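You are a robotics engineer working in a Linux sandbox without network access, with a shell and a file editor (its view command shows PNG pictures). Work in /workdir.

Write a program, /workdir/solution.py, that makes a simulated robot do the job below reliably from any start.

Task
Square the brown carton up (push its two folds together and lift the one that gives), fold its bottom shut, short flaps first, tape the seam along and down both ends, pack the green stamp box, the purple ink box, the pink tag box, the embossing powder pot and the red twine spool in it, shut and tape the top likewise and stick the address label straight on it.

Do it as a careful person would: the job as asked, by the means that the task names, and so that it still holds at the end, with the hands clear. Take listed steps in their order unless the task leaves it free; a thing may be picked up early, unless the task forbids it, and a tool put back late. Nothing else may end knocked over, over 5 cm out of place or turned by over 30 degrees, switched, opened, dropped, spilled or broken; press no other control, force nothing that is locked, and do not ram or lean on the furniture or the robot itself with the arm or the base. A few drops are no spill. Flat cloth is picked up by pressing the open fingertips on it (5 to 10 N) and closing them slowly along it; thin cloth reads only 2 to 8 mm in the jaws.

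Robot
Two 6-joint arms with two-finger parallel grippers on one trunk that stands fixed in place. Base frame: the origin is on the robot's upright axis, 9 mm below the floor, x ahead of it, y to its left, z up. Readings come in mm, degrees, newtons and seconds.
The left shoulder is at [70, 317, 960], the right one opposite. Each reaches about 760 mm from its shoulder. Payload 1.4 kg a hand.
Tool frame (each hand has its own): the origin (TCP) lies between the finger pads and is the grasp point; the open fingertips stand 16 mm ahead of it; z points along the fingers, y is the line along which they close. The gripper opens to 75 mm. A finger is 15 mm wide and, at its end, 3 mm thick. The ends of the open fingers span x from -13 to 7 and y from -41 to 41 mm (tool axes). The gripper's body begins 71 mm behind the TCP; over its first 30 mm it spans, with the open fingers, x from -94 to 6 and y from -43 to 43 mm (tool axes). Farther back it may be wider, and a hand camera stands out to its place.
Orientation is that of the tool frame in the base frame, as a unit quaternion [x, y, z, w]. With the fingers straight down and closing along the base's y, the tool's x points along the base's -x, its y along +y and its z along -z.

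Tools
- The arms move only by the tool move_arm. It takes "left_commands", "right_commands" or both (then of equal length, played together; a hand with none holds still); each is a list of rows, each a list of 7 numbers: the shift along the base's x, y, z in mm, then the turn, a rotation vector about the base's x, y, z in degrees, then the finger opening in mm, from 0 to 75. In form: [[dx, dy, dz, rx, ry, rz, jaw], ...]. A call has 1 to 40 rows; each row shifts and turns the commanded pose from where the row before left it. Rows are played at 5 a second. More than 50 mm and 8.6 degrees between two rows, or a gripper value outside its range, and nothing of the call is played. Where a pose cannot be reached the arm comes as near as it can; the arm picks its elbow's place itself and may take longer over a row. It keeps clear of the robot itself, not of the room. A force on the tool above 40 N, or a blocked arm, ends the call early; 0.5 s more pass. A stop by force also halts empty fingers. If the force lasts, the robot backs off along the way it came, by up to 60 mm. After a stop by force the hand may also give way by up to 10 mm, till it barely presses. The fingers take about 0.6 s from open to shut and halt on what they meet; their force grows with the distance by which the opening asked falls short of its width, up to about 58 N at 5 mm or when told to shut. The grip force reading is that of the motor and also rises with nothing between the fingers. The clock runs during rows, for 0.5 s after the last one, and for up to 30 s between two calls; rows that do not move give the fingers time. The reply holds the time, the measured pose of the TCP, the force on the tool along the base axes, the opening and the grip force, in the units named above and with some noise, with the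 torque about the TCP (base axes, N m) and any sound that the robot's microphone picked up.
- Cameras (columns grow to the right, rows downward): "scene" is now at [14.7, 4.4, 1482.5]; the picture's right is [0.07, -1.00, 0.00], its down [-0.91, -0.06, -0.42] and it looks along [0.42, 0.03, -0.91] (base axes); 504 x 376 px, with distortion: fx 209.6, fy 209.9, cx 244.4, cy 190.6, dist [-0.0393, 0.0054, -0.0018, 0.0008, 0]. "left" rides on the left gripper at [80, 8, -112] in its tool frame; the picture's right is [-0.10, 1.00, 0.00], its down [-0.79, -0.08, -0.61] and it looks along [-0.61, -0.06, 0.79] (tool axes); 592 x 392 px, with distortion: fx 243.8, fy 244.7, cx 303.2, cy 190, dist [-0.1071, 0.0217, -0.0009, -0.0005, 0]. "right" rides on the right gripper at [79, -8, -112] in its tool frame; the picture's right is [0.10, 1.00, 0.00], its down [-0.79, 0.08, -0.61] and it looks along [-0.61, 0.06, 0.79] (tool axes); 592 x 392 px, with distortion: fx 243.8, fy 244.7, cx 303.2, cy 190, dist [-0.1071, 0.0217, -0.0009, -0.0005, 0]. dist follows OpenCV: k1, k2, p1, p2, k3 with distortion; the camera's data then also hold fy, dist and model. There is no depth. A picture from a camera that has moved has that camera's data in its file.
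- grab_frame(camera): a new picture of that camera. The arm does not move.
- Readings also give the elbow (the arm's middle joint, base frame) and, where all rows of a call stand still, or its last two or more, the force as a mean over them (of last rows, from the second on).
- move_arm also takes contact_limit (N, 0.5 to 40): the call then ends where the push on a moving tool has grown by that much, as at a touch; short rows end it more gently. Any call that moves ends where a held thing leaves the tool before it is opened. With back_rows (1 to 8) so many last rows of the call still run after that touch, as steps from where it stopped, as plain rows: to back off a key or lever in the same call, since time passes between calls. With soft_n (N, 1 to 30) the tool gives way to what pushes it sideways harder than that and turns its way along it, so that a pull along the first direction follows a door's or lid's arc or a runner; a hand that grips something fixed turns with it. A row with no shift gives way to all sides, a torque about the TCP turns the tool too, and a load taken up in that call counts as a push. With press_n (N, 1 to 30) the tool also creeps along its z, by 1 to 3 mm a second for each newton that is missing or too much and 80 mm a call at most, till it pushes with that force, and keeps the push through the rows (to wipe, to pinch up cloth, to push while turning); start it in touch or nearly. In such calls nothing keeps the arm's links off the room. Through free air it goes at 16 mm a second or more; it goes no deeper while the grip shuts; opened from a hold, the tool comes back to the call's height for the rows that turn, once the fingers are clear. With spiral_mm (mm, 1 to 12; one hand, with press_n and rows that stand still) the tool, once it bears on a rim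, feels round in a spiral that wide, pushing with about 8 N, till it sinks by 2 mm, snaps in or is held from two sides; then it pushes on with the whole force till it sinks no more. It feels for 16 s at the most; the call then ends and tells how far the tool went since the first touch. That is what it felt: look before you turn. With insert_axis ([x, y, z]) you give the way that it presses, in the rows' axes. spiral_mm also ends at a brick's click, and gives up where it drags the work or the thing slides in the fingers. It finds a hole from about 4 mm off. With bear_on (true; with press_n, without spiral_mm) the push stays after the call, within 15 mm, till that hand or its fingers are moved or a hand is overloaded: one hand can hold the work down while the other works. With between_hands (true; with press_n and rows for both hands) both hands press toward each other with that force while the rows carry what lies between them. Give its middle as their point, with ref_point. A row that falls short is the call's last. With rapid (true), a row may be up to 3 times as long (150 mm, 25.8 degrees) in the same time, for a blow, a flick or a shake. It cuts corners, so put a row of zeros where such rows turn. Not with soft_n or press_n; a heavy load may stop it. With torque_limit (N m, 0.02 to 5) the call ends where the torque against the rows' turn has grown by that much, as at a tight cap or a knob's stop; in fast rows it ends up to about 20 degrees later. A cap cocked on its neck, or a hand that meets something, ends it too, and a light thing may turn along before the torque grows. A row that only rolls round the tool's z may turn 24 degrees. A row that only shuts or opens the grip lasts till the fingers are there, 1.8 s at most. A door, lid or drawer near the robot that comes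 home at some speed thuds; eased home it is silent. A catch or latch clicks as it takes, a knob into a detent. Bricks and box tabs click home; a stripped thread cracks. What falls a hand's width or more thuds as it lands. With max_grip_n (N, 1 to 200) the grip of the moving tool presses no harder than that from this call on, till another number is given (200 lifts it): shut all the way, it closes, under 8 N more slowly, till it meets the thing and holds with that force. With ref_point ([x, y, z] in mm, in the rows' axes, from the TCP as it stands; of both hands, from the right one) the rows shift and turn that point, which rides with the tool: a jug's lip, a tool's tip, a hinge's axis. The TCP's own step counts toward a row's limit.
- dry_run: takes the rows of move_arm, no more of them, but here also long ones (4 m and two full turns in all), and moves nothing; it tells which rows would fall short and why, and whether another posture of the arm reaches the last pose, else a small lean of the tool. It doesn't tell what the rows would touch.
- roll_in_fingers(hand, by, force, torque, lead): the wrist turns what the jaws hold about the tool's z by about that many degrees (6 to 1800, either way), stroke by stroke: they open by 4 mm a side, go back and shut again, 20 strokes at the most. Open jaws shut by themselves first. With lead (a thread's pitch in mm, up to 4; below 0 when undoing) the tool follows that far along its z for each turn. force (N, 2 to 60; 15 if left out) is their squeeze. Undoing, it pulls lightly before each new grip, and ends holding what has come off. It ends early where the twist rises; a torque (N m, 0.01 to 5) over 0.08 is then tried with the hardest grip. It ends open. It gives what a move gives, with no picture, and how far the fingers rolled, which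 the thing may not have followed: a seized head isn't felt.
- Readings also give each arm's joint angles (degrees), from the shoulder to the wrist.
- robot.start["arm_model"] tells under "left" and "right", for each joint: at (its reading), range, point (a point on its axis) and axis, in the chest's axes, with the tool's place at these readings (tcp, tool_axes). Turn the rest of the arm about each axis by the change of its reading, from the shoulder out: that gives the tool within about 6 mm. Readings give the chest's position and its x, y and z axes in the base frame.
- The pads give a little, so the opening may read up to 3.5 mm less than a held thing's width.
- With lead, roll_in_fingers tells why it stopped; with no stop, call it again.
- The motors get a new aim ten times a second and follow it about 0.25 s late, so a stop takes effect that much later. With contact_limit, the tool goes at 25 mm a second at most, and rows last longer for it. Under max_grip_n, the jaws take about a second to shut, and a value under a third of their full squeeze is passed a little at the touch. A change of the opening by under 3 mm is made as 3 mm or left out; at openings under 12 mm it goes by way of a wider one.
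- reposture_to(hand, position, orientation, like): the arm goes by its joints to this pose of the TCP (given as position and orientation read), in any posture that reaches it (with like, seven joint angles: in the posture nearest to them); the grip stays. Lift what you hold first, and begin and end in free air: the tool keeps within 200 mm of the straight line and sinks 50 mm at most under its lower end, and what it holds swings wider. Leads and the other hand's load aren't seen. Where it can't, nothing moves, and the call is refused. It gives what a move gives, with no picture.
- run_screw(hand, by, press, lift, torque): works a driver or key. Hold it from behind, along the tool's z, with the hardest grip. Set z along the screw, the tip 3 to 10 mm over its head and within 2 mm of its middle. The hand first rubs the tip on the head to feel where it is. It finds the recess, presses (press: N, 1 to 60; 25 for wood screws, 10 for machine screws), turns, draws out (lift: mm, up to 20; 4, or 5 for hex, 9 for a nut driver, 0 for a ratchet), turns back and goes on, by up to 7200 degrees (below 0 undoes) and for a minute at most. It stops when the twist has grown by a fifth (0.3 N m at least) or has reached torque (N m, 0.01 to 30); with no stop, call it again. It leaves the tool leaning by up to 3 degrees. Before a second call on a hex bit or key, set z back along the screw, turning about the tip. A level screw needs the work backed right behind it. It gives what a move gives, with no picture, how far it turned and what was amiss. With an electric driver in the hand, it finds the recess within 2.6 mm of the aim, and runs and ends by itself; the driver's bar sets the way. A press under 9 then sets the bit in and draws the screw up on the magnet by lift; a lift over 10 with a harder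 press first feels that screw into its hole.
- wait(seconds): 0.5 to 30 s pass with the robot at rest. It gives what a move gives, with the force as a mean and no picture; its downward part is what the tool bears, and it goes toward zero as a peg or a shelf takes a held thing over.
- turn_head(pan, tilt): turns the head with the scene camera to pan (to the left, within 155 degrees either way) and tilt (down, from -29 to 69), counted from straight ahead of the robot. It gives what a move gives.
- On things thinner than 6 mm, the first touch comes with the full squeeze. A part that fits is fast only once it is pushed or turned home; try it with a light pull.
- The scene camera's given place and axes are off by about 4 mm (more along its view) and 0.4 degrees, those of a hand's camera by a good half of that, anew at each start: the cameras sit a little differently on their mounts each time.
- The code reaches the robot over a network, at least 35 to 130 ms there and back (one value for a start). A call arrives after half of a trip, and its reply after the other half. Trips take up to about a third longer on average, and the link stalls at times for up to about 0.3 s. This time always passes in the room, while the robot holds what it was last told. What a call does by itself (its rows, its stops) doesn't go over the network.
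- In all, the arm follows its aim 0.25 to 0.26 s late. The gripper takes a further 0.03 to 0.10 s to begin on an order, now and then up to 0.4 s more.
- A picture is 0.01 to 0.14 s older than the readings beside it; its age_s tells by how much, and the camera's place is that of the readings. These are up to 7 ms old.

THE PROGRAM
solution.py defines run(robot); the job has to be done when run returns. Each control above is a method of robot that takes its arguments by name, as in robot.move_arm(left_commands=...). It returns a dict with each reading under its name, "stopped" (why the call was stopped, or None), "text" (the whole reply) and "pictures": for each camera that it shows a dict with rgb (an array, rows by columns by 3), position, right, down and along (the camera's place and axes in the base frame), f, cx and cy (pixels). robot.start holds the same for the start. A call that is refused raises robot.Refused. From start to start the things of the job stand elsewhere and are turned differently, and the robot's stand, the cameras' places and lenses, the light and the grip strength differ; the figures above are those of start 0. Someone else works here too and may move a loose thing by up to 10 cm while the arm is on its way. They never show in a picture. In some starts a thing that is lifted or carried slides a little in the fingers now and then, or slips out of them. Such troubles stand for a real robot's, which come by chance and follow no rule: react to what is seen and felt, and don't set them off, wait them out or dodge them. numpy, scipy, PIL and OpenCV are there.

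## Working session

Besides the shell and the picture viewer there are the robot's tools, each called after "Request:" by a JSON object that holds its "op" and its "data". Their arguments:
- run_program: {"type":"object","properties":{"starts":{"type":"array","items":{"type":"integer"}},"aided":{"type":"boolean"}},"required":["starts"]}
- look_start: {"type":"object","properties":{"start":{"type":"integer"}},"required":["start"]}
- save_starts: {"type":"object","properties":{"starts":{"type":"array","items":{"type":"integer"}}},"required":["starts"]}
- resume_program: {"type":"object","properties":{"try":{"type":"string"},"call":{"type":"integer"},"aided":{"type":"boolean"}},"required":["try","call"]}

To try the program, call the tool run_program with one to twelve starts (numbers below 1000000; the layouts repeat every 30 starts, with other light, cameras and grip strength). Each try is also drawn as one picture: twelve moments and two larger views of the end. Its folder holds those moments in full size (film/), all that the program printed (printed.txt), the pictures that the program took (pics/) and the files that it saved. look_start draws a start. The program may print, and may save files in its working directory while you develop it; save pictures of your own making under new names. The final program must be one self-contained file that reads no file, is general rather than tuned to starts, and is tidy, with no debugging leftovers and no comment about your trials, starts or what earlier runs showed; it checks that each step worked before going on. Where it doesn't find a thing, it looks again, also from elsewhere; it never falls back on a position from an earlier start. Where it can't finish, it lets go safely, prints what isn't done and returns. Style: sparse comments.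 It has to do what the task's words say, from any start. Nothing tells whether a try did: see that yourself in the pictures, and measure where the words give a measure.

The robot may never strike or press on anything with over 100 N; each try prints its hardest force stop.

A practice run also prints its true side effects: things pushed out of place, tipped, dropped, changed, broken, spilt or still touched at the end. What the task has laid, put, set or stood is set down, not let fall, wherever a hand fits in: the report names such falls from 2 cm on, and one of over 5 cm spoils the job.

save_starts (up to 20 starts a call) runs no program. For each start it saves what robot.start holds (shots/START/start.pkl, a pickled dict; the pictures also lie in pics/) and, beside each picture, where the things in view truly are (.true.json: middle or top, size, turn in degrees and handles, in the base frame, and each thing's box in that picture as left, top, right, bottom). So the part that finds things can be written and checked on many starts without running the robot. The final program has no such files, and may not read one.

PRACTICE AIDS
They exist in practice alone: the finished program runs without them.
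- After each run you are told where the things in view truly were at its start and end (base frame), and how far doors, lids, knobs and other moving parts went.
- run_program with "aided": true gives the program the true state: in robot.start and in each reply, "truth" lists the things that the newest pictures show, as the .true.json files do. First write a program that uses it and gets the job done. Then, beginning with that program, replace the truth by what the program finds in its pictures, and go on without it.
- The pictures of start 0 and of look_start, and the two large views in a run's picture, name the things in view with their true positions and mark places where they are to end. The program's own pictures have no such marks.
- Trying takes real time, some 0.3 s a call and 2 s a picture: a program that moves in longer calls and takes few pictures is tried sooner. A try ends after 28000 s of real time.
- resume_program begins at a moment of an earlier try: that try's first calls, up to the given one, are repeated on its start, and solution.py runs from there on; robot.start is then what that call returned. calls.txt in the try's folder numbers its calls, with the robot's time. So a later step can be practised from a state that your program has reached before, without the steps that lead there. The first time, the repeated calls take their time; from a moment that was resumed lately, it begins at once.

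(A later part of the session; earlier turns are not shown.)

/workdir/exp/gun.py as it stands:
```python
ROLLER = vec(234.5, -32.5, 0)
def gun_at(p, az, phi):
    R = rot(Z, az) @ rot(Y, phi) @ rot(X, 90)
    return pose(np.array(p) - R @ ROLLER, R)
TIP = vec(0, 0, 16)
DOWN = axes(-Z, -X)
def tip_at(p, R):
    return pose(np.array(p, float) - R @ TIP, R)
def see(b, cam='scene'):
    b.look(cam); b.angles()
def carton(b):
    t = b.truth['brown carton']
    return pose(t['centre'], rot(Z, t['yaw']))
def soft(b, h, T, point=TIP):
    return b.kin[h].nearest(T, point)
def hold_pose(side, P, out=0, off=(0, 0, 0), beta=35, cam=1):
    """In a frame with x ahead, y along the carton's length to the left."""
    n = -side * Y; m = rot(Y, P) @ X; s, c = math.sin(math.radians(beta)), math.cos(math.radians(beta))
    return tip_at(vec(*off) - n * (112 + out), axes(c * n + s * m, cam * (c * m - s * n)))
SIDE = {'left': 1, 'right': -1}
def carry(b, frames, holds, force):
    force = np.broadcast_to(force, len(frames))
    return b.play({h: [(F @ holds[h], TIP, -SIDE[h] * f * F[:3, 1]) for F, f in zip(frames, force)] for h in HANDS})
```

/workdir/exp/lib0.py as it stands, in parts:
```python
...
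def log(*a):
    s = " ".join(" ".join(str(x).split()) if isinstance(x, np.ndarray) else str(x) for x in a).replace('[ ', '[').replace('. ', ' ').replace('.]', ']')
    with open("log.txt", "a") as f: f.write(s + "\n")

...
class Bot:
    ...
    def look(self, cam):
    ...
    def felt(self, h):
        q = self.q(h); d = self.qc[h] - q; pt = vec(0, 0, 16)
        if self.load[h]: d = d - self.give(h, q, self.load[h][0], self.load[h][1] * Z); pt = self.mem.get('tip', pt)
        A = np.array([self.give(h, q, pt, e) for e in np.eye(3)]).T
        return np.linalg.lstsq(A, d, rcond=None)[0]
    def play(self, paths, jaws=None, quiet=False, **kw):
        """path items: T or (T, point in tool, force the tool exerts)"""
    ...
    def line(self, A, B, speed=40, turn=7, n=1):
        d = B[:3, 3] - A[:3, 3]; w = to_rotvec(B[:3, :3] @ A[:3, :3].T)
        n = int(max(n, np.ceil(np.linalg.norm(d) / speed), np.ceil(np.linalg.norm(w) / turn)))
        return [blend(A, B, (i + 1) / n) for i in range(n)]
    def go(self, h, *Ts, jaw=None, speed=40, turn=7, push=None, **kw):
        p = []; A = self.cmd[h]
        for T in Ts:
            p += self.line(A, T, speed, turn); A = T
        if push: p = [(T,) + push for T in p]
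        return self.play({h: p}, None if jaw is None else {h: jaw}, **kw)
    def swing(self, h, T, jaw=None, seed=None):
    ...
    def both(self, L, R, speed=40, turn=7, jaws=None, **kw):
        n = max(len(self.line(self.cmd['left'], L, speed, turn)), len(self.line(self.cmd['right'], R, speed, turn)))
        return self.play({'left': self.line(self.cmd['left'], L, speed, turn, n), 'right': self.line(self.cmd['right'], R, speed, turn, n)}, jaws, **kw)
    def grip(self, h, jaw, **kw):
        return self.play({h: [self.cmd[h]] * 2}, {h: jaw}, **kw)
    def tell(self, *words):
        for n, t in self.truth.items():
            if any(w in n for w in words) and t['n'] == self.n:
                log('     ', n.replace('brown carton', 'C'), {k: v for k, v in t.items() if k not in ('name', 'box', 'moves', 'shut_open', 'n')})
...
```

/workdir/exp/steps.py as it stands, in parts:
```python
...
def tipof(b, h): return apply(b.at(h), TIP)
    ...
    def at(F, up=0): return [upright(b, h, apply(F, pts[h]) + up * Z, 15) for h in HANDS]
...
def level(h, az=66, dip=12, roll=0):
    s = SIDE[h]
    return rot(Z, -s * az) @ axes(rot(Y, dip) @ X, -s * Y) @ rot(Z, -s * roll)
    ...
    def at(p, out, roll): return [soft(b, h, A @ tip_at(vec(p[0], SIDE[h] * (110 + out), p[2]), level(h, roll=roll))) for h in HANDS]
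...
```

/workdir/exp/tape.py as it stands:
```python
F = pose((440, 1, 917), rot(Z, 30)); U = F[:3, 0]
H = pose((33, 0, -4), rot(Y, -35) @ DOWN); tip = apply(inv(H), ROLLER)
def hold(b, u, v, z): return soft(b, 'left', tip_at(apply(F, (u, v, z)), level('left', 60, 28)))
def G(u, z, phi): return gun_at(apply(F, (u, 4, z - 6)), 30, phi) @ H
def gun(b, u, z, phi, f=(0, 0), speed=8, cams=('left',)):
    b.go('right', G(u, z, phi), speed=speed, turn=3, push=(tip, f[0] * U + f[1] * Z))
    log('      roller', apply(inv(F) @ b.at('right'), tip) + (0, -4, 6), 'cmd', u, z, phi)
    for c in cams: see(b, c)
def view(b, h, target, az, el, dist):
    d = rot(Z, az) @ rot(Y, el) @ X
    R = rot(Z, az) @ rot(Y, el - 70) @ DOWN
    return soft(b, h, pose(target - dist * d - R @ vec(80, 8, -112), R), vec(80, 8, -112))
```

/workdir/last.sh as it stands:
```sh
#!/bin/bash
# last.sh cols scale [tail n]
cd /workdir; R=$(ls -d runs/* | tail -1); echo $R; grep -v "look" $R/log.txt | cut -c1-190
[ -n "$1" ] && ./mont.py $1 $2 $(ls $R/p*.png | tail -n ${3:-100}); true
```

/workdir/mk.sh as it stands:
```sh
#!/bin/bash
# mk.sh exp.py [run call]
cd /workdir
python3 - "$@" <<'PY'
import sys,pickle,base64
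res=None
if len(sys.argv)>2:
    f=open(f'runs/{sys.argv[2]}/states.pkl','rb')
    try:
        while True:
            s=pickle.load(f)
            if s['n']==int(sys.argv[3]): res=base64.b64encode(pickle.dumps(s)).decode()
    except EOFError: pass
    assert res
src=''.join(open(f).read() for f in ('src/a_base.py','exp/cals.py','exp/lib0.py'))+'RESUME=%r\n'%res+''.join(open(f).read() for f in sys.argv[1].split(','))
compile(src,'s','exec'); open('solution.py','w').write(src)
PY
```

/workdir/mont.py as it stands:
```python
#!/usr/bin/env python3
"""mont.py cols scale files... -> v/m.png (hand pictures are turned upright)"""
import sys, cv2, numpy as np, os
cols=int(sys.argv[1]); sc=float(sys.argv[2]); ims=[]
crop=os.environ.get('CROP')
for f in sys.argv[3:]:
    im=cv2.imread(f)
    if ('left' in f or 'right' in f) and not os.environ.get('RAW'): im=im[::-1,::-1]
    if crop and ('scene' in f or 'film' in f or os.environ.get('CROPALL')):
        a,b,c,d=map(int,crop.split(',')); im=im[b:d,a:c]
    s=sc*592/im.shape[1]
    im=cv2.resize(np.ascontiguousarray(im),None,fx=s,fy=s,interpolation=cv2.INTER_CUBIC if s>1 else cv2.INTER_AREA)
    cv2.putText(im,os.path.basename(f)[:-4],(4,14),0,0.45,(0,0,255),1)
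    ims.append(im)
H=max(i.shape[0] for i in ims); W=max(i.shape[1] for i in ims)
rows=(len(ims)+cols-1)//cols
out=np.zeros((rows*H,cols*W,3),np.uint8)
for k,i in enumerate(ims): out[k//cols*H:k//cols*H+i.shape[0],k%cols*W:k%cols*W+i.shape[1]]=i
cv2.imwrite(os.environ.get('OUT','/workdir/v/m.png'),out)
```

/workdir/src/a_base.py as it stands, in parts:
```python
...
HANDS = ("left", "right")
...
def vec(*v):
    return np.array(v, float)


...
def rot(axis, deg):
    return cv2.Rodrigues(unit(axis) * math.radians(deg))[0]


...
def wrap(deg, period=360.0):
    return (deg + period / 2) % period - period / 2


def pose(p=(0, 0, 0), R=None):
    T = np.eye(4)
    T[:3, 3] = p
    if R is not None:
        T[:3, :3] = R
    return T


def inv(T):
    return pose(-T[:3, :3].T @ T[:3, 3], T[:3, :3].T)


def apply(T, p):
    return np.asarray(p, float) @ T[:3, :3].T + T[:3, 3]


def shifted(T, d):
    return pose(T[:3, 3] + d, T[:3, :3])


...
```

View /workdir/v/m.png

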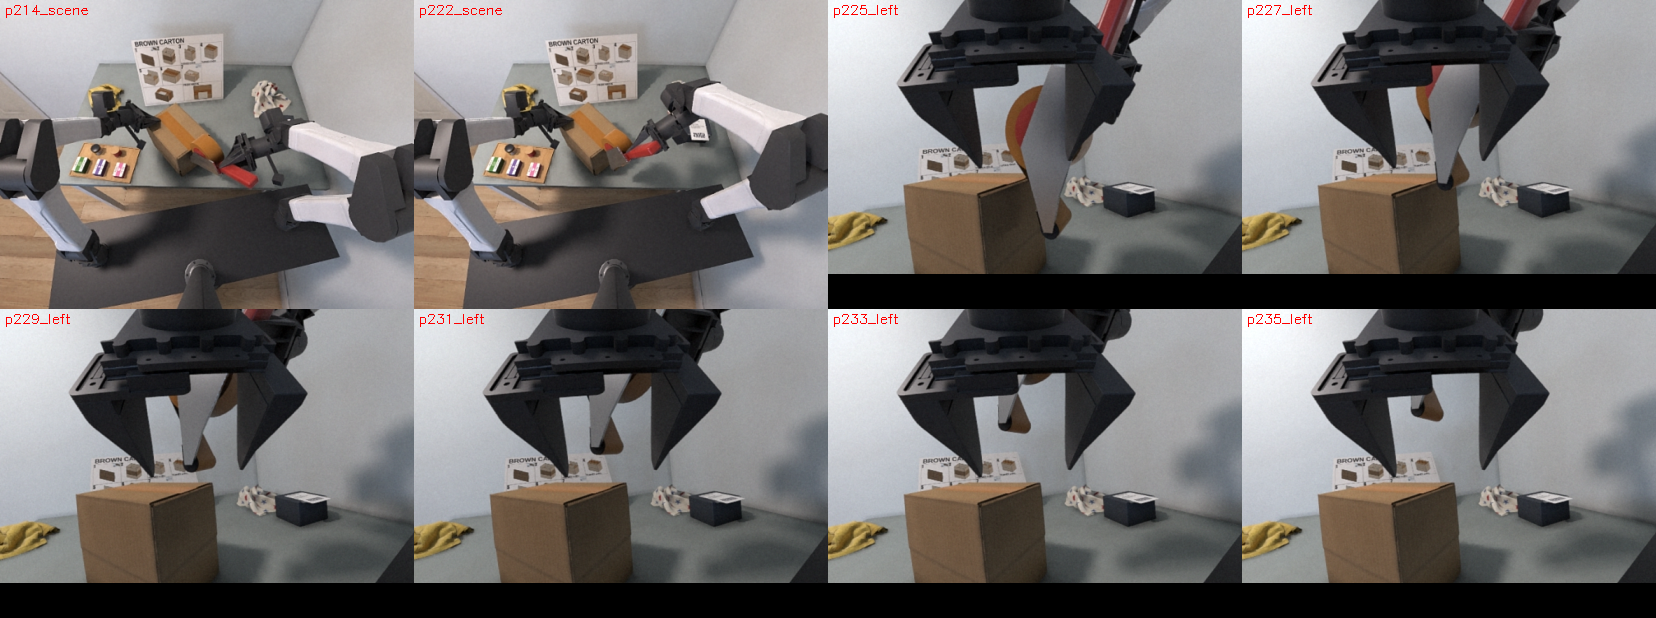

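```bash
cd /workdir
cat >> exp/tape.py <<'E'
def brace(b, out, z=-25): return soft(b, 'left', tip_at(apply(F, (110 + out, 0, z)), level('left', 95, 15)))
E
cat > exp/e31.py <<'E'
def run(robot):
    b = Bot(robot, 9)
    b.swing('left', brace(b, 40, 100), jaw=0); b.go('left', brace(b, 25), speed=20); b.go('left', brace(b, 0), speed=5)
    def two(u, z, phi, f, fz=0):
        P = b.line(b.cmd['right'], G(u, z, phi), 4, 3, 2)
        b.play({'right': [(T, tip, f * U + fz * Z) for T in P], 'left': [(brace(b, 0), TIP, -f * U)] * len(P)}, quiet=True)
        log('      roller', apply(inv(F) @ b.at('right'), tip) + (0, -4, 6), 'cmd', u, z, phi, f, 'left', b.felt('left') @ F[:3, :3], apply(inv(F), tipof(b, 'left')))
    gun(b, -122, -2, 35, cams=())
    for f in (2, 3, 4, 5, 6, 8): two(-120, -2, 35, f)
    for z in (-15, -30, -45): two(-120, z, 35, 8)
    see(b); b.tell('gun')
    for z in (-45, -30, -15, -2): two(-120, z, 15, 8)
    two(-120, -2, 15, 0)
    gun(b, -160, -45, 35, cams=('scene',))
    b.go('left', brace(b, 30), brace(b, 40, 100))
    b.swing('left', view(b, 'left', apply(F, (-110, 0, -20)), -25, 15, 270), jaw=75); see(b, 'left')
E
./mk.sh exp/gun.py,exp/steps.py,exp/tape.py,exp/e31.py 035_start9 194 && OMP_NUM_THREADS=1 python3 fake.py 9
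```

```text
(no output)
```

Request:
{"op": "resume_program", "data": {"try": "035_start9", "call": 194, "aided": true}}

```text
start 9: the program ran to its end; ended at 293 s after 24 calls; force stops 0; side effects: tape gun is still touched; picture: runs/038_start9/film.png
truly, at the start (base frame, mm): brown carton middle [471.0, 29.0, 742.0], turned -91.0 degrees; green stamp box middle [448.0, 426.0, 762.0], turned -21.0 degrees; brown carton inside top [426.0, 30.0, 819.0], turned -91.0 degrees; purple ink box middle [417.0, 344.0, 760.0], turned -21.0 degrees; pink tag box middle [385.0, 259.0, 758.0], turned -21.0 degrees; embossing powder pot middle [510.0, 358.0, 766.0], turned -21.0 degrees; red twine spool middle [476.0, 269.0, 767.0], turned -21.0 degrees; address label middle [432.0, -468.0, 816.0], turned -102.0 degrees; red tape gun middle [393.0, -287.0, 770.0], turned -11.0 degrees; label feeder middle [458.0, -474.0, 778.0], turned -102.0 degrees; brown carton right bottom flap middle [382.0, -150.0, 745.0], turned to -0.0 degrees (shut 90.0, open 0.0); brown carton back bottom flap middle [379.0, -119.0, 752.0], turned to 0.0 degrees (shut 90.0, open 0.0); order goods board middle [449.0, 327.0, 746.0], turned -21.0 degrees; brown carton back wall middle [468.0, -121.0, 752.0], turned to 178.0 degrees (shut 90.0, open 0.0); brown carton back top flap middle [556.0, -123.0, 752.0], turned to 0.0 degrees (shut 90.0, open 0.0)
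truly, at the end (base frame, mm): brown carton middle [482.0, -63.0, 867.0], turned 32.0 degrees; green stamp box middle [438.0, 445.0, 762.0], turned -17.0 degrees; brown carton inside top [441.0, 2.0, 912.0], turned 32.0 degrees; purple ink box middle [412.0, 361.0, 760.0], turned -17.0 degrees; pink tag box middle [386.0, 275.0, 758.0], turned -17.0 degrees; embossing powder pot middle [504.0, 381.0, 766.0], turned -17.0 degrees; red twine spool middle [476.0, 290.0, 767.0], turned -17.0 degrees; red tape gun middle [208.0, -116.0, 986.0], turned 35.0 degrees; brown carton left bottom flap middle [383.0, -34.0, 914.0], turned to 89.8 degrees (shut 90.0, open 0.0); brown carton left wall middle [351.0, -54.0, 867.0], turned to 89.8 degrees (shut 90.0, open 0.0); brown carton back bottom flap middle [421.0, 35.0, 918.0], turned to 90.1 degrees (shut 90.0, open 0.0); brown carton back wall middle [401.0, 67.0, 867.0], turned to 90.2 degrees (shut 90.0, open 0.0); brown carton front bottom flap middle [462.0, -31.0, 918.0], turned to 90.1 degrees (shut 90.0, open 0.0); brown carton left top flap middle [351.0, -54.0, 782.0], turned to 1.4 degrees (shut 90.0, open 0.0); brown carton back top flap middle [401.0, 67.0, 778.0], turned to 1.1 degrees (shut 90.0, open 0.0)
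truly, parts that move: brown carton right bottom flap turns from 90 (shut) to 0 (open) degrees: -0 at the start, -0 to -0 on the way, -0 at the end; brown carton back bottom flap turns from 90 (shut) to 0 (open) degrees: 0 at the start, 0 to 90.1 on the way, 90.1 at the end; brown carton back wall turns from 90 (shut) to 0 (open) degrees: 178 at the start, 90.1 to 178 on the way, 90.2 at the end; brown carton back top flap turns from 90 (shut) to 0 (open) degrees: 0 at the start, 0 to 2.1 on the way, 1.1 at the end; brown carton left bottom flap turns from 90 (shut) to 0 (open) degrees: 89.9 at the start, 89.8 to 89.9 on the way, 89.8 at the end; brown carton front bottom flap turns from 90 (shut) to 0 (open) degrees: 90.2 at the start, 90.1 to 90.2 on the way, 90.1 at the end; brown carton left wall turns from 90 (shut) to 0 (open) degrees: 89.9 at the start, 89.8 to 89.9 on the way, 89.8 at the end; brown carton left top flap turns from 90 (shut) to 0 (open) degrees: 1.4 at the start, 1.4 to 1.4 on the way, 1.4 at the end
```

```bash
cd /workdir && ./last.sh 3 1 | sed 's/BB=.*LW=[0-9]*//'
```

```text
runs/038_start9
195 t262 l [570 92 1021] err [0.9 0 0.7] [0.6 -0.6 0.1] F [-13 -2 -1] push [2.6 -1.6 2 ] w 0.0 
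196 t264 l [559 84 899] err [1.5 0.1 2.6] [0 -0.2 0.1] F [1 0 0] push [0.5 -0.5 0 ] w 0.0 
197 t265 l [538 72 894] err [1.7 0.4 -1.6] [0 0.1 0.3] F [2 0 -1] push [-1.2 0.8 -0.1] w 0.0 
198 t267 r [204 -128 1044] err [0.9 -1.3 -7 ] [-1.4 0.5 -0.2] F [-3 4 -6] push [-0.5 -0.2 1 ] w 21.9 
      roller [-124.7 -4.5 -11.8] cmd -122 -2 35
      roller [-116.5 -6.1 -5.4] cmd -120 -2 35 2 left [-0.6 -1 0.1] [107.1 -1.7 -23 ]
      roller [-116.1 -7.3 -6.1] cmd -120 -2 35 3 left [-2.5 1.4 0.2] [106.3 -1.7 -27.4]
      roller [-115.4 -8.5 -5.4] cmd -120 -2 35 4 left [-3 0.7 0.2] [105.8 -1.9 -25.3]
   EXTRA {'heard': 'rip'}
      roller [-115.1 -7.8 -5.1] cmd -120 -2 35 5 left [-3.5 -0.3 0.4] [105.4 -1.9 -26.2]
      roller [-114.6 -9 -4.7] cmd -120 -2 35 6 left [-5.1 1.8 0.2] [104.8 -1.8 -27.6]
      roller [-113.1 -9 -4.1] cmd -120 -2 35 8 left [-5.9 -1 0.3] [104 -1.6 -23.7]
   EXTRA {'heard': 'rip'}
      roller [-113.3 -7.9 -13.9] cmd -120 -15 35 8 left [-5.9 -1 0.3] [104 -1.6 -23.7]
      roller [-113.5 -9 -26.9] cmd -120 -30 35 8 left [-5.9 -1 0.3] [104 -1.6 -23.7]
   EXTRA {'heard': 'rip'}
      roller [-113.5 -8.9 -43.9] cmd -120 -45 35 8 left [-5.9 -1 0.3] [104 -1.6 -23.7]
       
      red tape gun {'centre': [260.0, -100.0, 991.0], 'size': [307.0, 125.0, 58.0], 'yaw': 31.0, 'tilt': 89, 'foot_top_z': [852.0, 1129.0], 'handles': [[186.0, -145.0, 1029.0]]}
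   EXTRA {'right hand out of reach, approached as far as the arm can': "row 13 (row 13: the arm would meet the robot's body; short by 4.0 mm and 1.0 degrees)"}
      roller [-113.6 -9.1 -51.2] cmd -120 -45 15 8 left [-5.6 -1 0.4] [103.5 -1.7 -23.8]
      roller [-114.2 -9.8 -39.3] cmd -120 -30 15 8 left [-5.6 -1 0.4] [103.4 -1.7 -23.8]
   EXTRA {'heard': 'rip'}
      roller [-115.3 -9.2 -24.5] cmd -120 -15 15 8 left [-5.6 -1 0.4] [103.4 -1.7 -23.8]
      roller [-115.1 -9.6 -11.1] cmd -120 -2 15 8 left [-5.6 -1 0.4] [103.4 -1.7 -23.8]
      roller [-117.1 -6.1 -12.2] cmd -120 -2 15 0 left [0.8 -0.8 0.4] [109.5 -1.3 -25.4]
214 t288 r [182 -140 1028] err [11.8 5.6 19.3] [-3.2 4.1 1.5] F [-1 2 -2] push [3 4.6 -1.1] w 21.9 
      roller [-160.3 0.5 -38.2] cmd -160 -45 35
       
216 t289 l [569 89 1019] err [0.5 -2.7 -1.5] [0.2 0.1 -0.2] F [12 1 1] push [1 0.3 1 ] w 0.0 
   EXTRA {'heard': 'snap'}
217 t293 l [254 -20 1005] err [24.5 -11 36.5] [-8.4 -5.4 6.4] F [8 -5 6] push [-6.5 0.7 -4.1] w 74.7 
        ([482.0, -63.0, 867.0], 32.0, 90)
```

View /workdir/v/m.png

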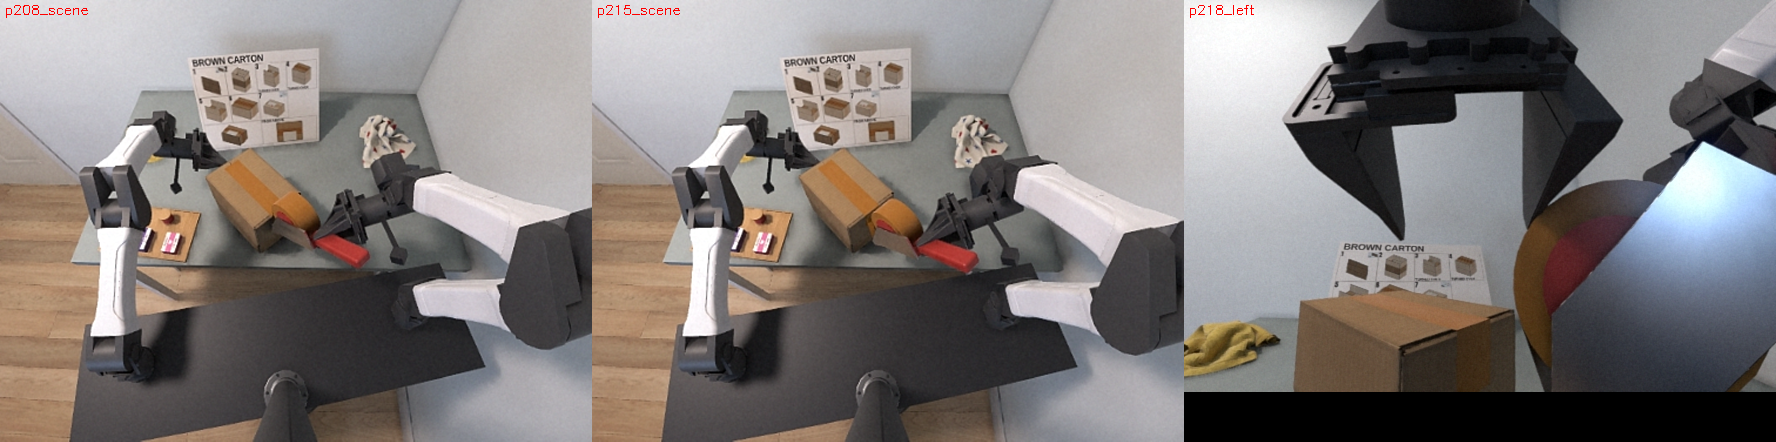

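```bash
cd /workdir
sed -i '/^def box/,$d' exp/steps.py
cat > exp/tape2.py <<'E'
H = pose((30, 0, -4), rot(Y, -35) @ DOWN); tip = apply(inv(H), ROLLER)
def azim(v): return math.degrees(math.atan2(v[1], v[0]))
def boxframe(b, zr, near):
    see(b); t = b.truth['brown carton inside']
    yaw = near + wrap(t['yaw'] - near, 180); log('   box', t['top'], yaw)
    return pose((t['top'][0] - 2, t['top'][1] - 5, zr), rot(Z, yaw))
def pick_gun(b):
    b.swing('right', shifted(b.mem['G0'] @ H, 170 * Z), jaw=70); b.look('right')
    g = b.truth['red tape gun']; G0 = pose(vec(*g['handles'][0]) - (2, 6, 0), rot(Z, g['yaw']))
    b.go('right', G0 @ H, speed=15); b.grip('right', 0)
    b.load['right'] = (apply(inv(H), (105, 10, 0)), 4.0)
    b.go('right', shifted(G0 @ H, 250 * Z + 50 * X), speed=20)
def put_gun(b):
    G0 = b.mem['G0']
    b.swing('right', shifted(G0 @ H, 250 * Z + 50 * X)); b.go('right', shifted(G0 @ H, 20 * Z), speed=25); b.go('right', G0 @ H, speed=5)
    b.load['right'] = None; b.go('right', G0 @ H); b.grip('right', 60); b.go('right', shifted(G0 @ H, 200 * Z), speed=25); b.look('scene'); b.tell('gun')
def strip(b, F, u0, hold):
    U = F[:3, 0]; az = azim(U)
    def G(u, z, phi): return gun_at(apply(F, (u, 0, z)), az, phi) @ H
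    def held(u, v, z): return soft(b, 'left', tip_at(apply(F, (u, v, z)), level('left', 90 - az, 28)))
    def brace(out, z=-25, v=0): return soft(b, 'left', tip_at(apply(F, (109 + out, v, z)), level('left', 125 - az, 15)))
    def tell(): log('      roller', apply(inv(F) @ b.at('right'), tip))
    if hold:
        b.go('left', held(-65, -30, 3), push=(TIP, -8 * Z))
    else: b.swing('left', held(0, 170, 80))
    b.go('right', shifted(b.cmd['right'], 60 * Z)); b.swing('right', G(u0, 70, 40)); b.go('right', G(u0, 20, 42), speed=15)
    b.go('right', G(u0, 12, 42), speed=4, push=(tip, -7 * Z)); tell()
    if hold: b.go('left', held(-65, -30, 30), held(-65, 150, 40))
    b.go('right', G(-85, 12, 38), speed=8, push=(tip, -7 * Z)); tell()
    b.go('left', brace(40, 30, 120), brace(25)); b.go('left', brace(0), speed=5)
    P = [(u, 12, 38, 0) for u in np.arange(-90, -108, -4)]
    P += [(-108 - 12 * math.sin(a), 12 * math.cos(a), 38 - 5 * a, a) for a in np.radians(np.linspace(0, 90, 7))]
    P += [(-120, z, 30, math.pi / 2) for z in np.linspace(0, -62, 14)]
    def roll(P, f=7): b.play({'right': [(G(u, z, p), tip, f * (math.sin(a) * U - math.cos(a) * Z)) for u, z, p, a in P], 'left': [(brace(0), TIP, -f * math.sin(a) * U) for u, z, p, a in P]}); tell()
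    roll(P[:8]); roll(P[8:13]); roll(P[13:])
    roll([(-120, -62, p, math.pi / 2) for p in np.linspace(30, 56, 9)], 5)
    roll([(-124, -62, 56, math.pi / 2)] * 2, 0)
    b.go('right', G(-145, -55, 50), G(-135, 50, 45), speed=15)
    b.go('left', brace(30), brace(40, 100, 120))
def turn(b, F, by, end):
    s = np.sign(by)
    p, n = (vec(110, 55 * s, -25), -X) if end else (vec(85 * s, -81, -25), Y)
    if (F[:3, :3] @ rot(Z, by / 2) @ p)[1] > 0: F = F @ pose(R=rot(Z, 180))
    def at(a, out, up=0):
        res = []
        for h in HANDS:
            A = F @ pose(R=rot(Z, a + (180 if h == 'left' else 0))); q = apply(A, p - out * n + up * Z)
            rad = azim(q - b.kin[h].base); rel = -SIDE[h] * wrap(azim(A[:3, :3] @ n) - rad + SIDE[h] * 60) + 60
            res.append(soft(b, h, tip_at(q, level(h, -SIDE[h] * rad + np.interp(rel, (-40, 60, 160), (10, 35, 68)), 25))))
        return res
    b.both(*at(0, 40, 90), jaws={'left': 0, 'right': 0}, quiet=True); b.both(*at(0, 22), speed=25, quiet=True); b.both(*at(0, 0), speed=8, quiet=True)
    P = [at(a, 0) for a in np.linspace(0, by, 2 + int(abs(by) / 4))]
    b.play({h: [p[i] for p in P] for i, h in enumerate(HANDS)}); see(b)
    b.both(*at(by, 22), speed=8, quiet=True); b.both(*at(by, 40, 90), speed=25, quiet=True)
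def view(b, h, target, az, el, dist):
    d = rot(Z, az) @ rot(Y, el) @ X
    R = rot(Z, az) @ rot(Y, el - 70) @ DOWN
    return soft(b, h, pose(target - dist * d - R @ vec(80, 8, -112), R), vec(80, 8, -112))
E
cat > exp/e32.py <<'E'
def run(robot):
    b = Bot(robot, 9); b.mem['G0'] = pose((298, -290, 770), rot(Z, -11))
    b.load['right'] = (apply(inv(H), (105, 10, 0)), 4.0)
    F = pose((440, 1, 917), rot(Z, 30))
    strip(b, F, 85, True); put_gun(b)
    F = boxframe(b, 917, 30)
    b.swing('left', view(b, 'left', apply(F, (-110, 0, -20)), -20, 20, 240), jaw=75); see(b, 'left'); b.swing('left', pose((300, 300, 1000), DOWN), jaw=0)
    turn(b, F, 70, True); F = boxframe(b, 917, 100) if robot.__class__.__name__ != 'R' else F @ pose(R=rot(Z, 70))
    turn(b, F, 210 - azim(F[:3, 0]), False); F = boxframe(b, 917, 30)
    pick_gun(b); strip(b, F, -40, False); put_gun(b)
    F = boxframe(b, 917, 30)
    b.swing('left', view(b, 'left', apply(F, (-110, 0, -20)), -20, 20, 240), jaw=75); see(b, 'left'); b.swing('left', pose((300, 300, 1000), DOWN), jaw=0)
    turn(b, F, 90 - azim(F[:3, 0]), True); F = boxframe(b, 917, 90)
E
./mk.sh exp/gun.py,exp/steps.py,exp/tape2.py,exp/e32.py 034_start9 162 && OMP_NUM_THREADS=1 python3 fake.py 9
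```

```text
UNREACHABLE right [ 413.8 -288.7 1188.8] [ 5.2 16.7 34.4 90.7 96.8 10. ] 7.382843438408955 0
```

```bash
cd /workdir && sed -i "s/    b.go('right', shifted(b.cmd\['right'\], 60 \* Z)); b.swing/    b.go('right', shifted(b.cmd['right'], (1050 - b.cmd['right'][2, 3]) * Z)); b.swing/" exp/tape2.py && ./mk.sh exp/gun.py,exp/steps.py,exp/tape2.py,exp/e32.py 034_start9 162 && OMP_NUM_THREADS=1 python3 fake.py 9
```

```text
UNREACHABLE right [ 413.8 -288.7 1188.8] [ 5.2 16.7 34.4 90.7 96.8 10. ] 7.382843438408955 0
```

Request:
{"op": "resume_program", "data": {"try": "034_start9", "call": 162, "aided": true}}

```text
start 9: the program ran to its end; ended at 351 s after 72 calls; force stops 0; side effects: none; picture: runs/039_start9/film.png
truly, at the start (base frame, mm): brown carton middle [471.0, 29.0, 742.0], turned -91.0 degrees; green stamp box middle [448.0, 426.0, 762.0], turned -21.0 degrees; brown carton inside top [426.0, 30.0, 819.0], turned -91.0 degrees; purple ink box middle [417.0, 344.0, 760.0], turned -21.0 degrees; pink tag box middle [385.0, 259.0, 758.0], turned -21.0 degrees; embossing powder pot middle [510.0, 358.0, 766.0], turned -21.0 degrees; red twine spool middle [476.0, 269.0, 767.0], turned -21.0 degrees; address label middle [432.0, -468.0, 816.0], turned -102.0 degrees; red tape gun middle [393.0, -287.0, 770.0], turned -11.0 degrees; label feeder middle [458.0, -474.0, 778.0], turned -102.0 degrees; brown carton right bottom flap middle [382.0, -150.0, 745.0], turned to -0.0 degrees (shut 90.0, open 0.0); brown carton back bottom flap middle [379.0, -119.0, 752.0], turned to 0.0 degrees (shut 90.0, open 0.0); order goods board middle [449.0, 327.0, 746.0], turned -21.0 degrees; brown carton back wall middle [468.0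, -121.0, 752.0], turned to 178.0 degrees (shut 90.0, open 0.0); brown carton back top flap middle [556.0, -123.0, 752.0], turned to 0.0 degrees (shut 90.0, open 0.0)
truly, at the end (base frame, mm): brown carton middle [303.0, 21.0, 867.0], turned -180.0 degrees; green stamp box middle [438.0, 445.0, 762.0], turned -17.0 degrees; brown carton inside top [303.0, -56.0, 912.0], turned -180.0 degrees; purple ink box middle [412.0, 361.0, 760.0], turned -17.0 degrees; pink tag box middle [386.0, 275.0, 758.0], turned -17.0 degrees; embossing powder pot middle [504.0, 381.0, 766.0], turned -17.0 degrees; red twine spool middle [476.0, 290.0, 767.0], turned -17.0 degrees; address label middle [432.0, -468.0, 816.0], turned -102.0 degrees; brown carton right bottom flap middle [234.0, -56.0, 914.0], turned to 90.0 degrees (shut 90.0, open 0.0); brown carton right wall middle [195.0, -56.0, 867.0], turned to 89.5 degrees (shut 90.0, open 0.0); brown carton front bottom flap middle [303.0, -17.0, 918.0], turned to 90.3 degrees (shut 90.0, open 0.0); brown carton back bottom flap middle [302.0, -95.0, 920.0], turned to 86.4 degrees (shut 90.0, open 0.0); brown carton right top flap middle [196.0, -56.0, 782.0], turned to 0.1 degrees (shut 90.0, open 0.0); brown carton back wall middle [302.0, -133.0, 867.0], turned to 90.5 degrees (shut 90.0, open 0.0); red tape gun middle [396.0, -282.0, 770.0], turned -10.0 degrees; label feeder middle [458.0, -474.0, 778.0], turned -102.0 degrees
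truly, parts that move: brown carton right bottom flap turns from 90 (shut) to 0 (open) degrees: -0 at the start, -0 to 90.1 on the way, 90 at the end; brown carton back bottom flap turns from 90 (shut) to 0 (open) degrees: 0 at the start, 0 to 86.5 on the way, 86.4 at the end; brown carton back wall turns from 90 (shut) to 0 (open) degrees: 178 at the start, 90.1 to 178 on the way, 90.5 at the end; brown carton back top flap turns from 90 (shut) to 0 (open) degrees: 0 at the start, 0 to 18.7 on the way, 5 at the end; brown carton left bottom flap turns from 90 (shut) to 0 (open) degrees: 87 at the start, 87 to 90 on the way, 89.5 at the end; brown carton left wall turns from 90 (shut) to 0 (open) degrees: 89.3 at the start, 89.3 to 89.9 on the way, 89.5 at the end; brown carton front bottom flap turns from 90 (shut) to 0 (open) degrees: 44.2 at the start, 44.2 to 90.4 on the way, 90.3 at the end; brown carton left top flap turns from 90 (shut) to 0 (open) degrees: 1.4 at the start, 1.3 to 1.4 on the way, 1.3 at the end
SWING unreachable [  97.9  -44.7 1143.3] [100.8 -54.7 134.   39.1 129.4 143.5] 26.484234280974874 0
UNREACHABLE right [ 136.2  -75.  1092.2] [ 70.9 -62.4 140.   38.8  99.2 122.7] 6.485738168262259 0
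UNREACHABLE right [ 141.6  -80.  1084.4] [ 65.6 -62.7 140.7  39.3  94.8 118.7] 2.539398702585757 0
UNREACHABLE right [ 122.1  -98.5 1073.6] [ 77.8 -64.3 137.9  49.2 106.8 117.8] 1.6240846017357171 0
UNREACHABLE right [  42.7  -40.9 1080.5] [128.2 -48.4 144.4  36.7 150.8 165. ] 48.83332187755434 0
UNREACHABLE right [   6.3  -38.3 1067. ] [ 139.3  -34.7  140.7   46.7  159.2 -176.2] 58.50461185447935 0
UNREACHABLE right [  -6.9  -37.4 1042.6] [ 142.6  -27.2  142.6   47.5  162.6 -168.8] 51.10992547390842 0
UNREACHABLE right [ -6.9 -37.4 985.4] [ 142.6  -21.2  153.2   30.9  162.6 -168.8] 51.10992547390842 0
UNREACHABLE right [  62.4  -42.3 1042.7] [114.5 -57.4 153.4  28.7 130.6 167.8] 51.61120838621582 0
UNREACHABLE right [ 116.8 -107.4 1042.3] [ 70.9 -64.5 140.6  52.9  97.4 119.1] 2.873569279499023 0
```

```bash
cd /workdir && ./last.sh 4 0.75 | sed 's/BB=.*LW=[0-9]*//; s/ F \[[^]]*\]//; s/ w [0-9.]* $//'
```

```text
runs/039_start9
163 t224 l [396 -46 930] err [4 -1 2.6] [0.2 -0.2 0.2] push [-0.2 0.3 -7.2]
164 t225 r [380 -291 1050] err [2.1 0.4 -0.3] [-0.2 -0.7 0.3] push [-1 0.1 -0 ]
165 t228 r [396 -23 1141] err [1.8 -1.7 -2.9] [-0.3 -0.1 -0.5] push [-0.2 0.4 -0.1]
166 t230 r [403 -19 1103] err [4.3 -0.5 5.5] [0.5 -1.6 -0.3] push [-0.1 0.7 -0.9]
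167 t230 r [404 -19 1092] err [5.4 -0.5 2.3] [-0.6 1.1 -1.3] push [0.4 1.2 -7.4]
      roller [85.8 -6.1 11.5]
168 t232 l [304 108 967] err [1.9 -2.9 2.6] [0.2 -0.4 -0.2] push [-1.8 3.8 2.1]
   EXTRA {'heard': 'rip, rip, rip, rip'}
169 t237 r [244 -109 1078] err [1.9 -0.7 -2.1] [-0.7 1.5 -0.7] push [0.1 0.3 -6.7]
      roller [-88.2 -2.9 5.9]
170 t240 l [556 83 898] err [-0.8 -0.2 2 ] [0.4 -0.8 -0.1] push [0 -0.1 0.3]
171 t242 l [538 71 896] err [2.4 0.6 0.2] [0.2 -0.2 0.2] push [0.7 -0.5 0.1]
   EXTRA {'heard': 'rip'}
172 t244 r [216 -130 1050] err [4.7 -3.6 -22.6] [-6 3.2 -1.3] push [-0 -0.8 -0.1]
172 t244 l [529 63 896] err [-6.7 -7.4 -0.1] [-0.2 2.2 -1 ] push [0.6 -0.9 0.3]
      roller [-127.3 -18.2 -25.7]
173 t246 r [199 -137 1045] err [4.4 -1.5 -2.6] [-1.3 -1.4 0.2] push [6.4 6.1 -1.1]
173 t246 l [530 62 892] err [-5.9 -9.3 -3.8] [-0.3 1.5 -1.2] push [-3.8 -1.3 0.6]
      roller [-115.7 -7 -1 ]
174 t249 r [199 -137 984] err [4.1 -1.3 -1 ] [-0.7 -1.9 0.3] push [7.5 7.9 -2.6]
174 t249 l [531 64 892] err [-4.7 -6.4 -3.9] [-0.3 1.6 -0.8] push [-3.7 -2.2 0.5]
      roller [-114.1 -5.7 -59.1]
   EXTRA {'heard': 'snap'}
175 t252 r [260 -101 1041] err [1.2 -1.5 -1.9] [-0.1 -1.2 0 ] push [3.9 3 -0.3]
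175 t252 l [534 68 893] err [-1.8 -3.2 -3.5] [-0.5 0.8 -0.4] push [-3.8 -1.3 0.1]
      roller [-116.6 -4.1 -62.3]
176 t253 r [258 -101 1041] err [3.1 0.2 -1.2] [-0.5 -0.1 -0.1] push [-0.2 -0.2 0.6]
176 t253 l [539 70 898] err [3 -0.6 1.8] [0.1 -0.3 -0.1] push [3.1 -1.8 0.2]
      roller [-121.8 -3.1 -63.4]
177 t255 r [219 -124 1130] err [3.4 -0.4 -4.2] [-0.7 0.3 -0.1] push [-0.9 -1.5 1.8]
178 t257 l [508 193 1018] err [0.9 -1.7 -3.3] [0.2 0.4 -0.4] push [0.6 0.9 0.4]
179 t260 r [379 -296 1016] err [1.9 -0.7 -0.4] [-0 -0.6 -0.2] push [-1.2 0.3 0.2]
180 t263 r [328 -298 786] err [1 -2.1 -0.1] [-0.1 -0.2 0.2] push [-1.5 0.1 0.6]
181 t264 r [331 -297 767] err [3.6 -1.7 0.8] [-0.1 -0.7 0.1] push [-3.1 0.5 1.4]
182 t265 r [330 -299 766] err [2.2 -2.8 -0.1] [-0.3 -0.4 0.4] push [-2.7 0.3 3.8]
183 t266 r [329 -298 765] err [1.1 -1.8 -0.6] [-0.2 -0.2 0.1] push [-2.5 0.2 3.6]
184 t269 r [329 -297 961] err [1.1 -1.5 -4.9] [-0.1 0.1 0.1] push [-2.9 0.2 3.8]
      red tape gun {'centre': [394.0, -282.0, 770.0], 'size': [307.0, 125.0, 58.0], 'yaw': -10.0, 'tilt': 0, 'foot_top_z': [741.0, 799.0], 'handles': [[299.0, -283.0, 770.0]]}
        ([473.0, -44.0, 867.0], 32.0, 90)
   box [432.0, 21.0, 912.0] 32.0
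187 t273 l [252 -20 966] err [0.6 0.1 -2.3] [0.3 0.3 -0.1] push [-0.9 0.6 1.3]
        ([457.0, -55.0, 867.0], 38.0, 90)
189 t276 l [301 298 999] err [1.2 -1.5 -1.2] [0.5 -0 0 ] push [-0.1 -0.2 1.1]
193 t286 l [348 127 897] err [0.9 1.5 -1.9] [0 0.2 -0.2] push [0.7 -0.7 -0.1]
193 t286 r [506 -96 905] err [5.1 -2.2 6.4] [0.4 -1.7 -0.6] push [-0.9 0.5 -1.6]
        RB=89 RT=0 ([482.0, 30.0, 855.0], 101.0, 64)
        RB=89 ([407.0, 16.0, 867.0], 100.0, 90)
   box [331.0, 2.0, 912.0] 100.0
201 t300 l [214 40 897] err [1.6 0.9 -1.4] [0.3 0.1 -0.2] push [0.4 -0.8 0 ]
201 t300 r [442 -47 899] err [1.7 -2.4 -0.2] [-0.1 -0.6 -0.5] push [-0.7 0.5 -0.6]
        RB=89 RW=89 ([280.0, 20.0, 867.0], 176.0, 90)
        RB=89 RW=89 ([280.0, 20.0, 867.0], 176.0, 90)
   box [275.0, -56.0, 912.0] -4.0
206 t305 r [329 -295 934] err [2 1.1 -1.7] [0.2 -0.3 0.4] push [-2.1 -0.2 2.3]
208 t308 r [329 -295 767] err [2.4 -1 1.2] [-0.1 -0.6 -0.1] push [-0.7 0.1 0.5]
209 t310 r [327 -295 766] err [0.9 -0.8 -0.3] [-0.2 -0.3 -0.2] push [-1.6 0.3 2.1]
210 t313 r [377 -296 1016] err [0.5 -2 -0.2] [-0.1 -0.6 -0 ] push [-0.3 -0.1 -0.2]
211 t314 l [287 123 1004] err [0.7 0.2 -0.7] [0.6 -0.1 -0.2] push [0.3 -0.6 0.4]
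212 t315 r [377 -296 1051] err [0.4 -1.6 1.2] [-0.1 -1 -0 ] push [-0.1 -0.2 -0.5]
UNREACHABLE right [136.2 -75 1092.2] [70.9 -62.4 140 38.8 99.2 122.7] 6.485738168262259 0
UNREACHABLE right [141.6 -80 1084.4] [65.6 -62.7 140.7 39.3 94.8 118.7] 2.539398702585757 0
      roller [320 -280.7 141.9]
UNREACHABLE right [122.1 -98.5 1073.6] [77.8 -64.3 137.9 49.2 106.8 117.8] 1.6240846017357171 0
      roller [320 -280.7 141.9]
213 t318 l [413 -57 895] err [-0.9 0.1 -1.7] [0.4 -0.3 -0.1] push [0 0.2 0.6]
214 t320 l [393 -55 898] err [3.6 0.9 1.1] [-0.1 -0.1 0.2] push [0.7 -2 -0.7]
UNREACHABLE right [42.7 -40.9 1080.5] [128.2 -48.4 144.4 36.7 150.8 165 ] 48.83332187755434 0
      roller [320.5 -280.4 140.9]
UNREACHABLE right [6.3 -38.3 1067 ] [139.3 -34.7 140.7 46.7 159.2 -176.2] 58.50461185447935 0
      roller [320.5 -280.4 140.9]
UNREACHABLE right [-6.9 -37.4 1042.6] [142.6 -27.2 142.6 47.5 162.6 -168.8] 51.10992547390842 0
      roller [320.5 -280.4 140.9]
UNREACHABLE right [-6.9 -37.4 985.4] [142.6 -21.2 153.2 30.9 162.6 -168.8] 51.10992547390842 0
      roller [320.5 -280.4 140.9]
UNREACHABLE right [62.4 -42.3 1042.7] [114.5 -57.4 153.4 28.7 130.6 167.8] 51.61120838621582 0
      roller [320.5 -280.4 140.9]
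UNREACHABLE right [116.8 -107.4 1042.3] [70.9 -64.5 140.6 52.9 97.4 119.1] 2.873569279499023 0
215 t322 l [433 64 1017] err [-0.1 0.4 -5.2] [0.1 0.7 -0 ] push [0.2 0.6 0.4]
216 t323 r [377 -297 1017] err [-0.4 -1.1 0.6] [-0.2 -0 0.5] push [0.2 -0.4 -0.2]
217 t326 r [330 -297 788] err [2.6 -1.4 1.6] [-0.2 -0.2 0.2] push [-1.6 0.4 0.9]
218 t327 r [331 -297 767] err [3.1 -1.6 1 ] [-0.2 -0.7 0.1] push [-1.9 0.4 0.7]
219 t328 r [329 -296 767] err [1.5 -0.5 0.5] [-0.4 -0.4 0.4] push [-1.3 0.4 1.4]
220 t329 r [328 -296 765] err [0.4 -0.7 -0.7] [-0.1 -0.2 -0 ] push [-1.2 0.1 1.4]
221 t331 r [327 -297 961] err [-0.1 -1.3 -4.7] [-0.1 0 -0.1] push [-2.7 0.2 3.4]
      red tape gun {'centre': [396.0, -282.0, 770.0], 'size': [307.0, 125.0, 58.0], 'yaw': -10.0, 'tilt': 0, 'foot_top_z': [741.0, 799.0], 'handles': [[301.0, -282.0, 770.0]]}
        ([280.0, 20.0, 867.0], 176.0, 90)
   box [275.0, -56.0, 912.0] -4.0
   EXTRA {'left hand out of reach, approached as far as the arm can': "row 19 (row 19: the arm would meet the robot's body; short by 4.0 mm and 2.0 degrees)"}
224 t336 l [121 -31 943] err [43.1 -0.1 -25.3] [15.4 20.7 1 ] push [13.6 -2.7 13.4]
       BB=86 BT=0 BW=90 FB=87 RB=89 RW=89 ([280.0, 21.0, 867.0], 178.0, 90)
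   EXTRA {'left hand out of reach, approached as far as the arm can': 'row 7 (row 7: joint 4 at its end (1 is at the shoulder); short by 17.0 mm and 3.0 degrees)'}
226 t338 l [296 98 944] err [-3.7 -201.8 -56 ] [22.6 0.7 -10.7] push [0.2 -2.7 5.2]
   EXTRA {'left hand out of reach, approached as far as the arm can': 'row 7 (row 7: joint 4 at its end (1 is at the shoulder); short by 21.0 mm and 4.0 degrees)'}
   EXTRA {'right hand out of reach, approached as far as the arm can': "row 3 (row 3: the arm would meet the robot's body; short by 8.0 mm and 1.0 degrees)"}
230 t348 l [255 -60 932] err [38.1 -123 32.9] [35.5 -14.2 13.6] push [-14.1 -63.3 -31.5]
230 t348 r [392 -251 915] err [70.8 -67.1 16.6] [-25 0.1 -10.7] push [39.9 55.7 -24.4]
       BB=86 BT=4 BW=90 FB=90 RB=90 RW=89 ([268.0, 11.0, 867.0], -180.0, 90)
       BB=86 BT=5 BW=90 FB=90 RB=90 RT=0 RW=89 ([303.0, 21.0, 867.0], -180.0, 90)
   box [303.0, -56.0, 912.0] 0.0
```

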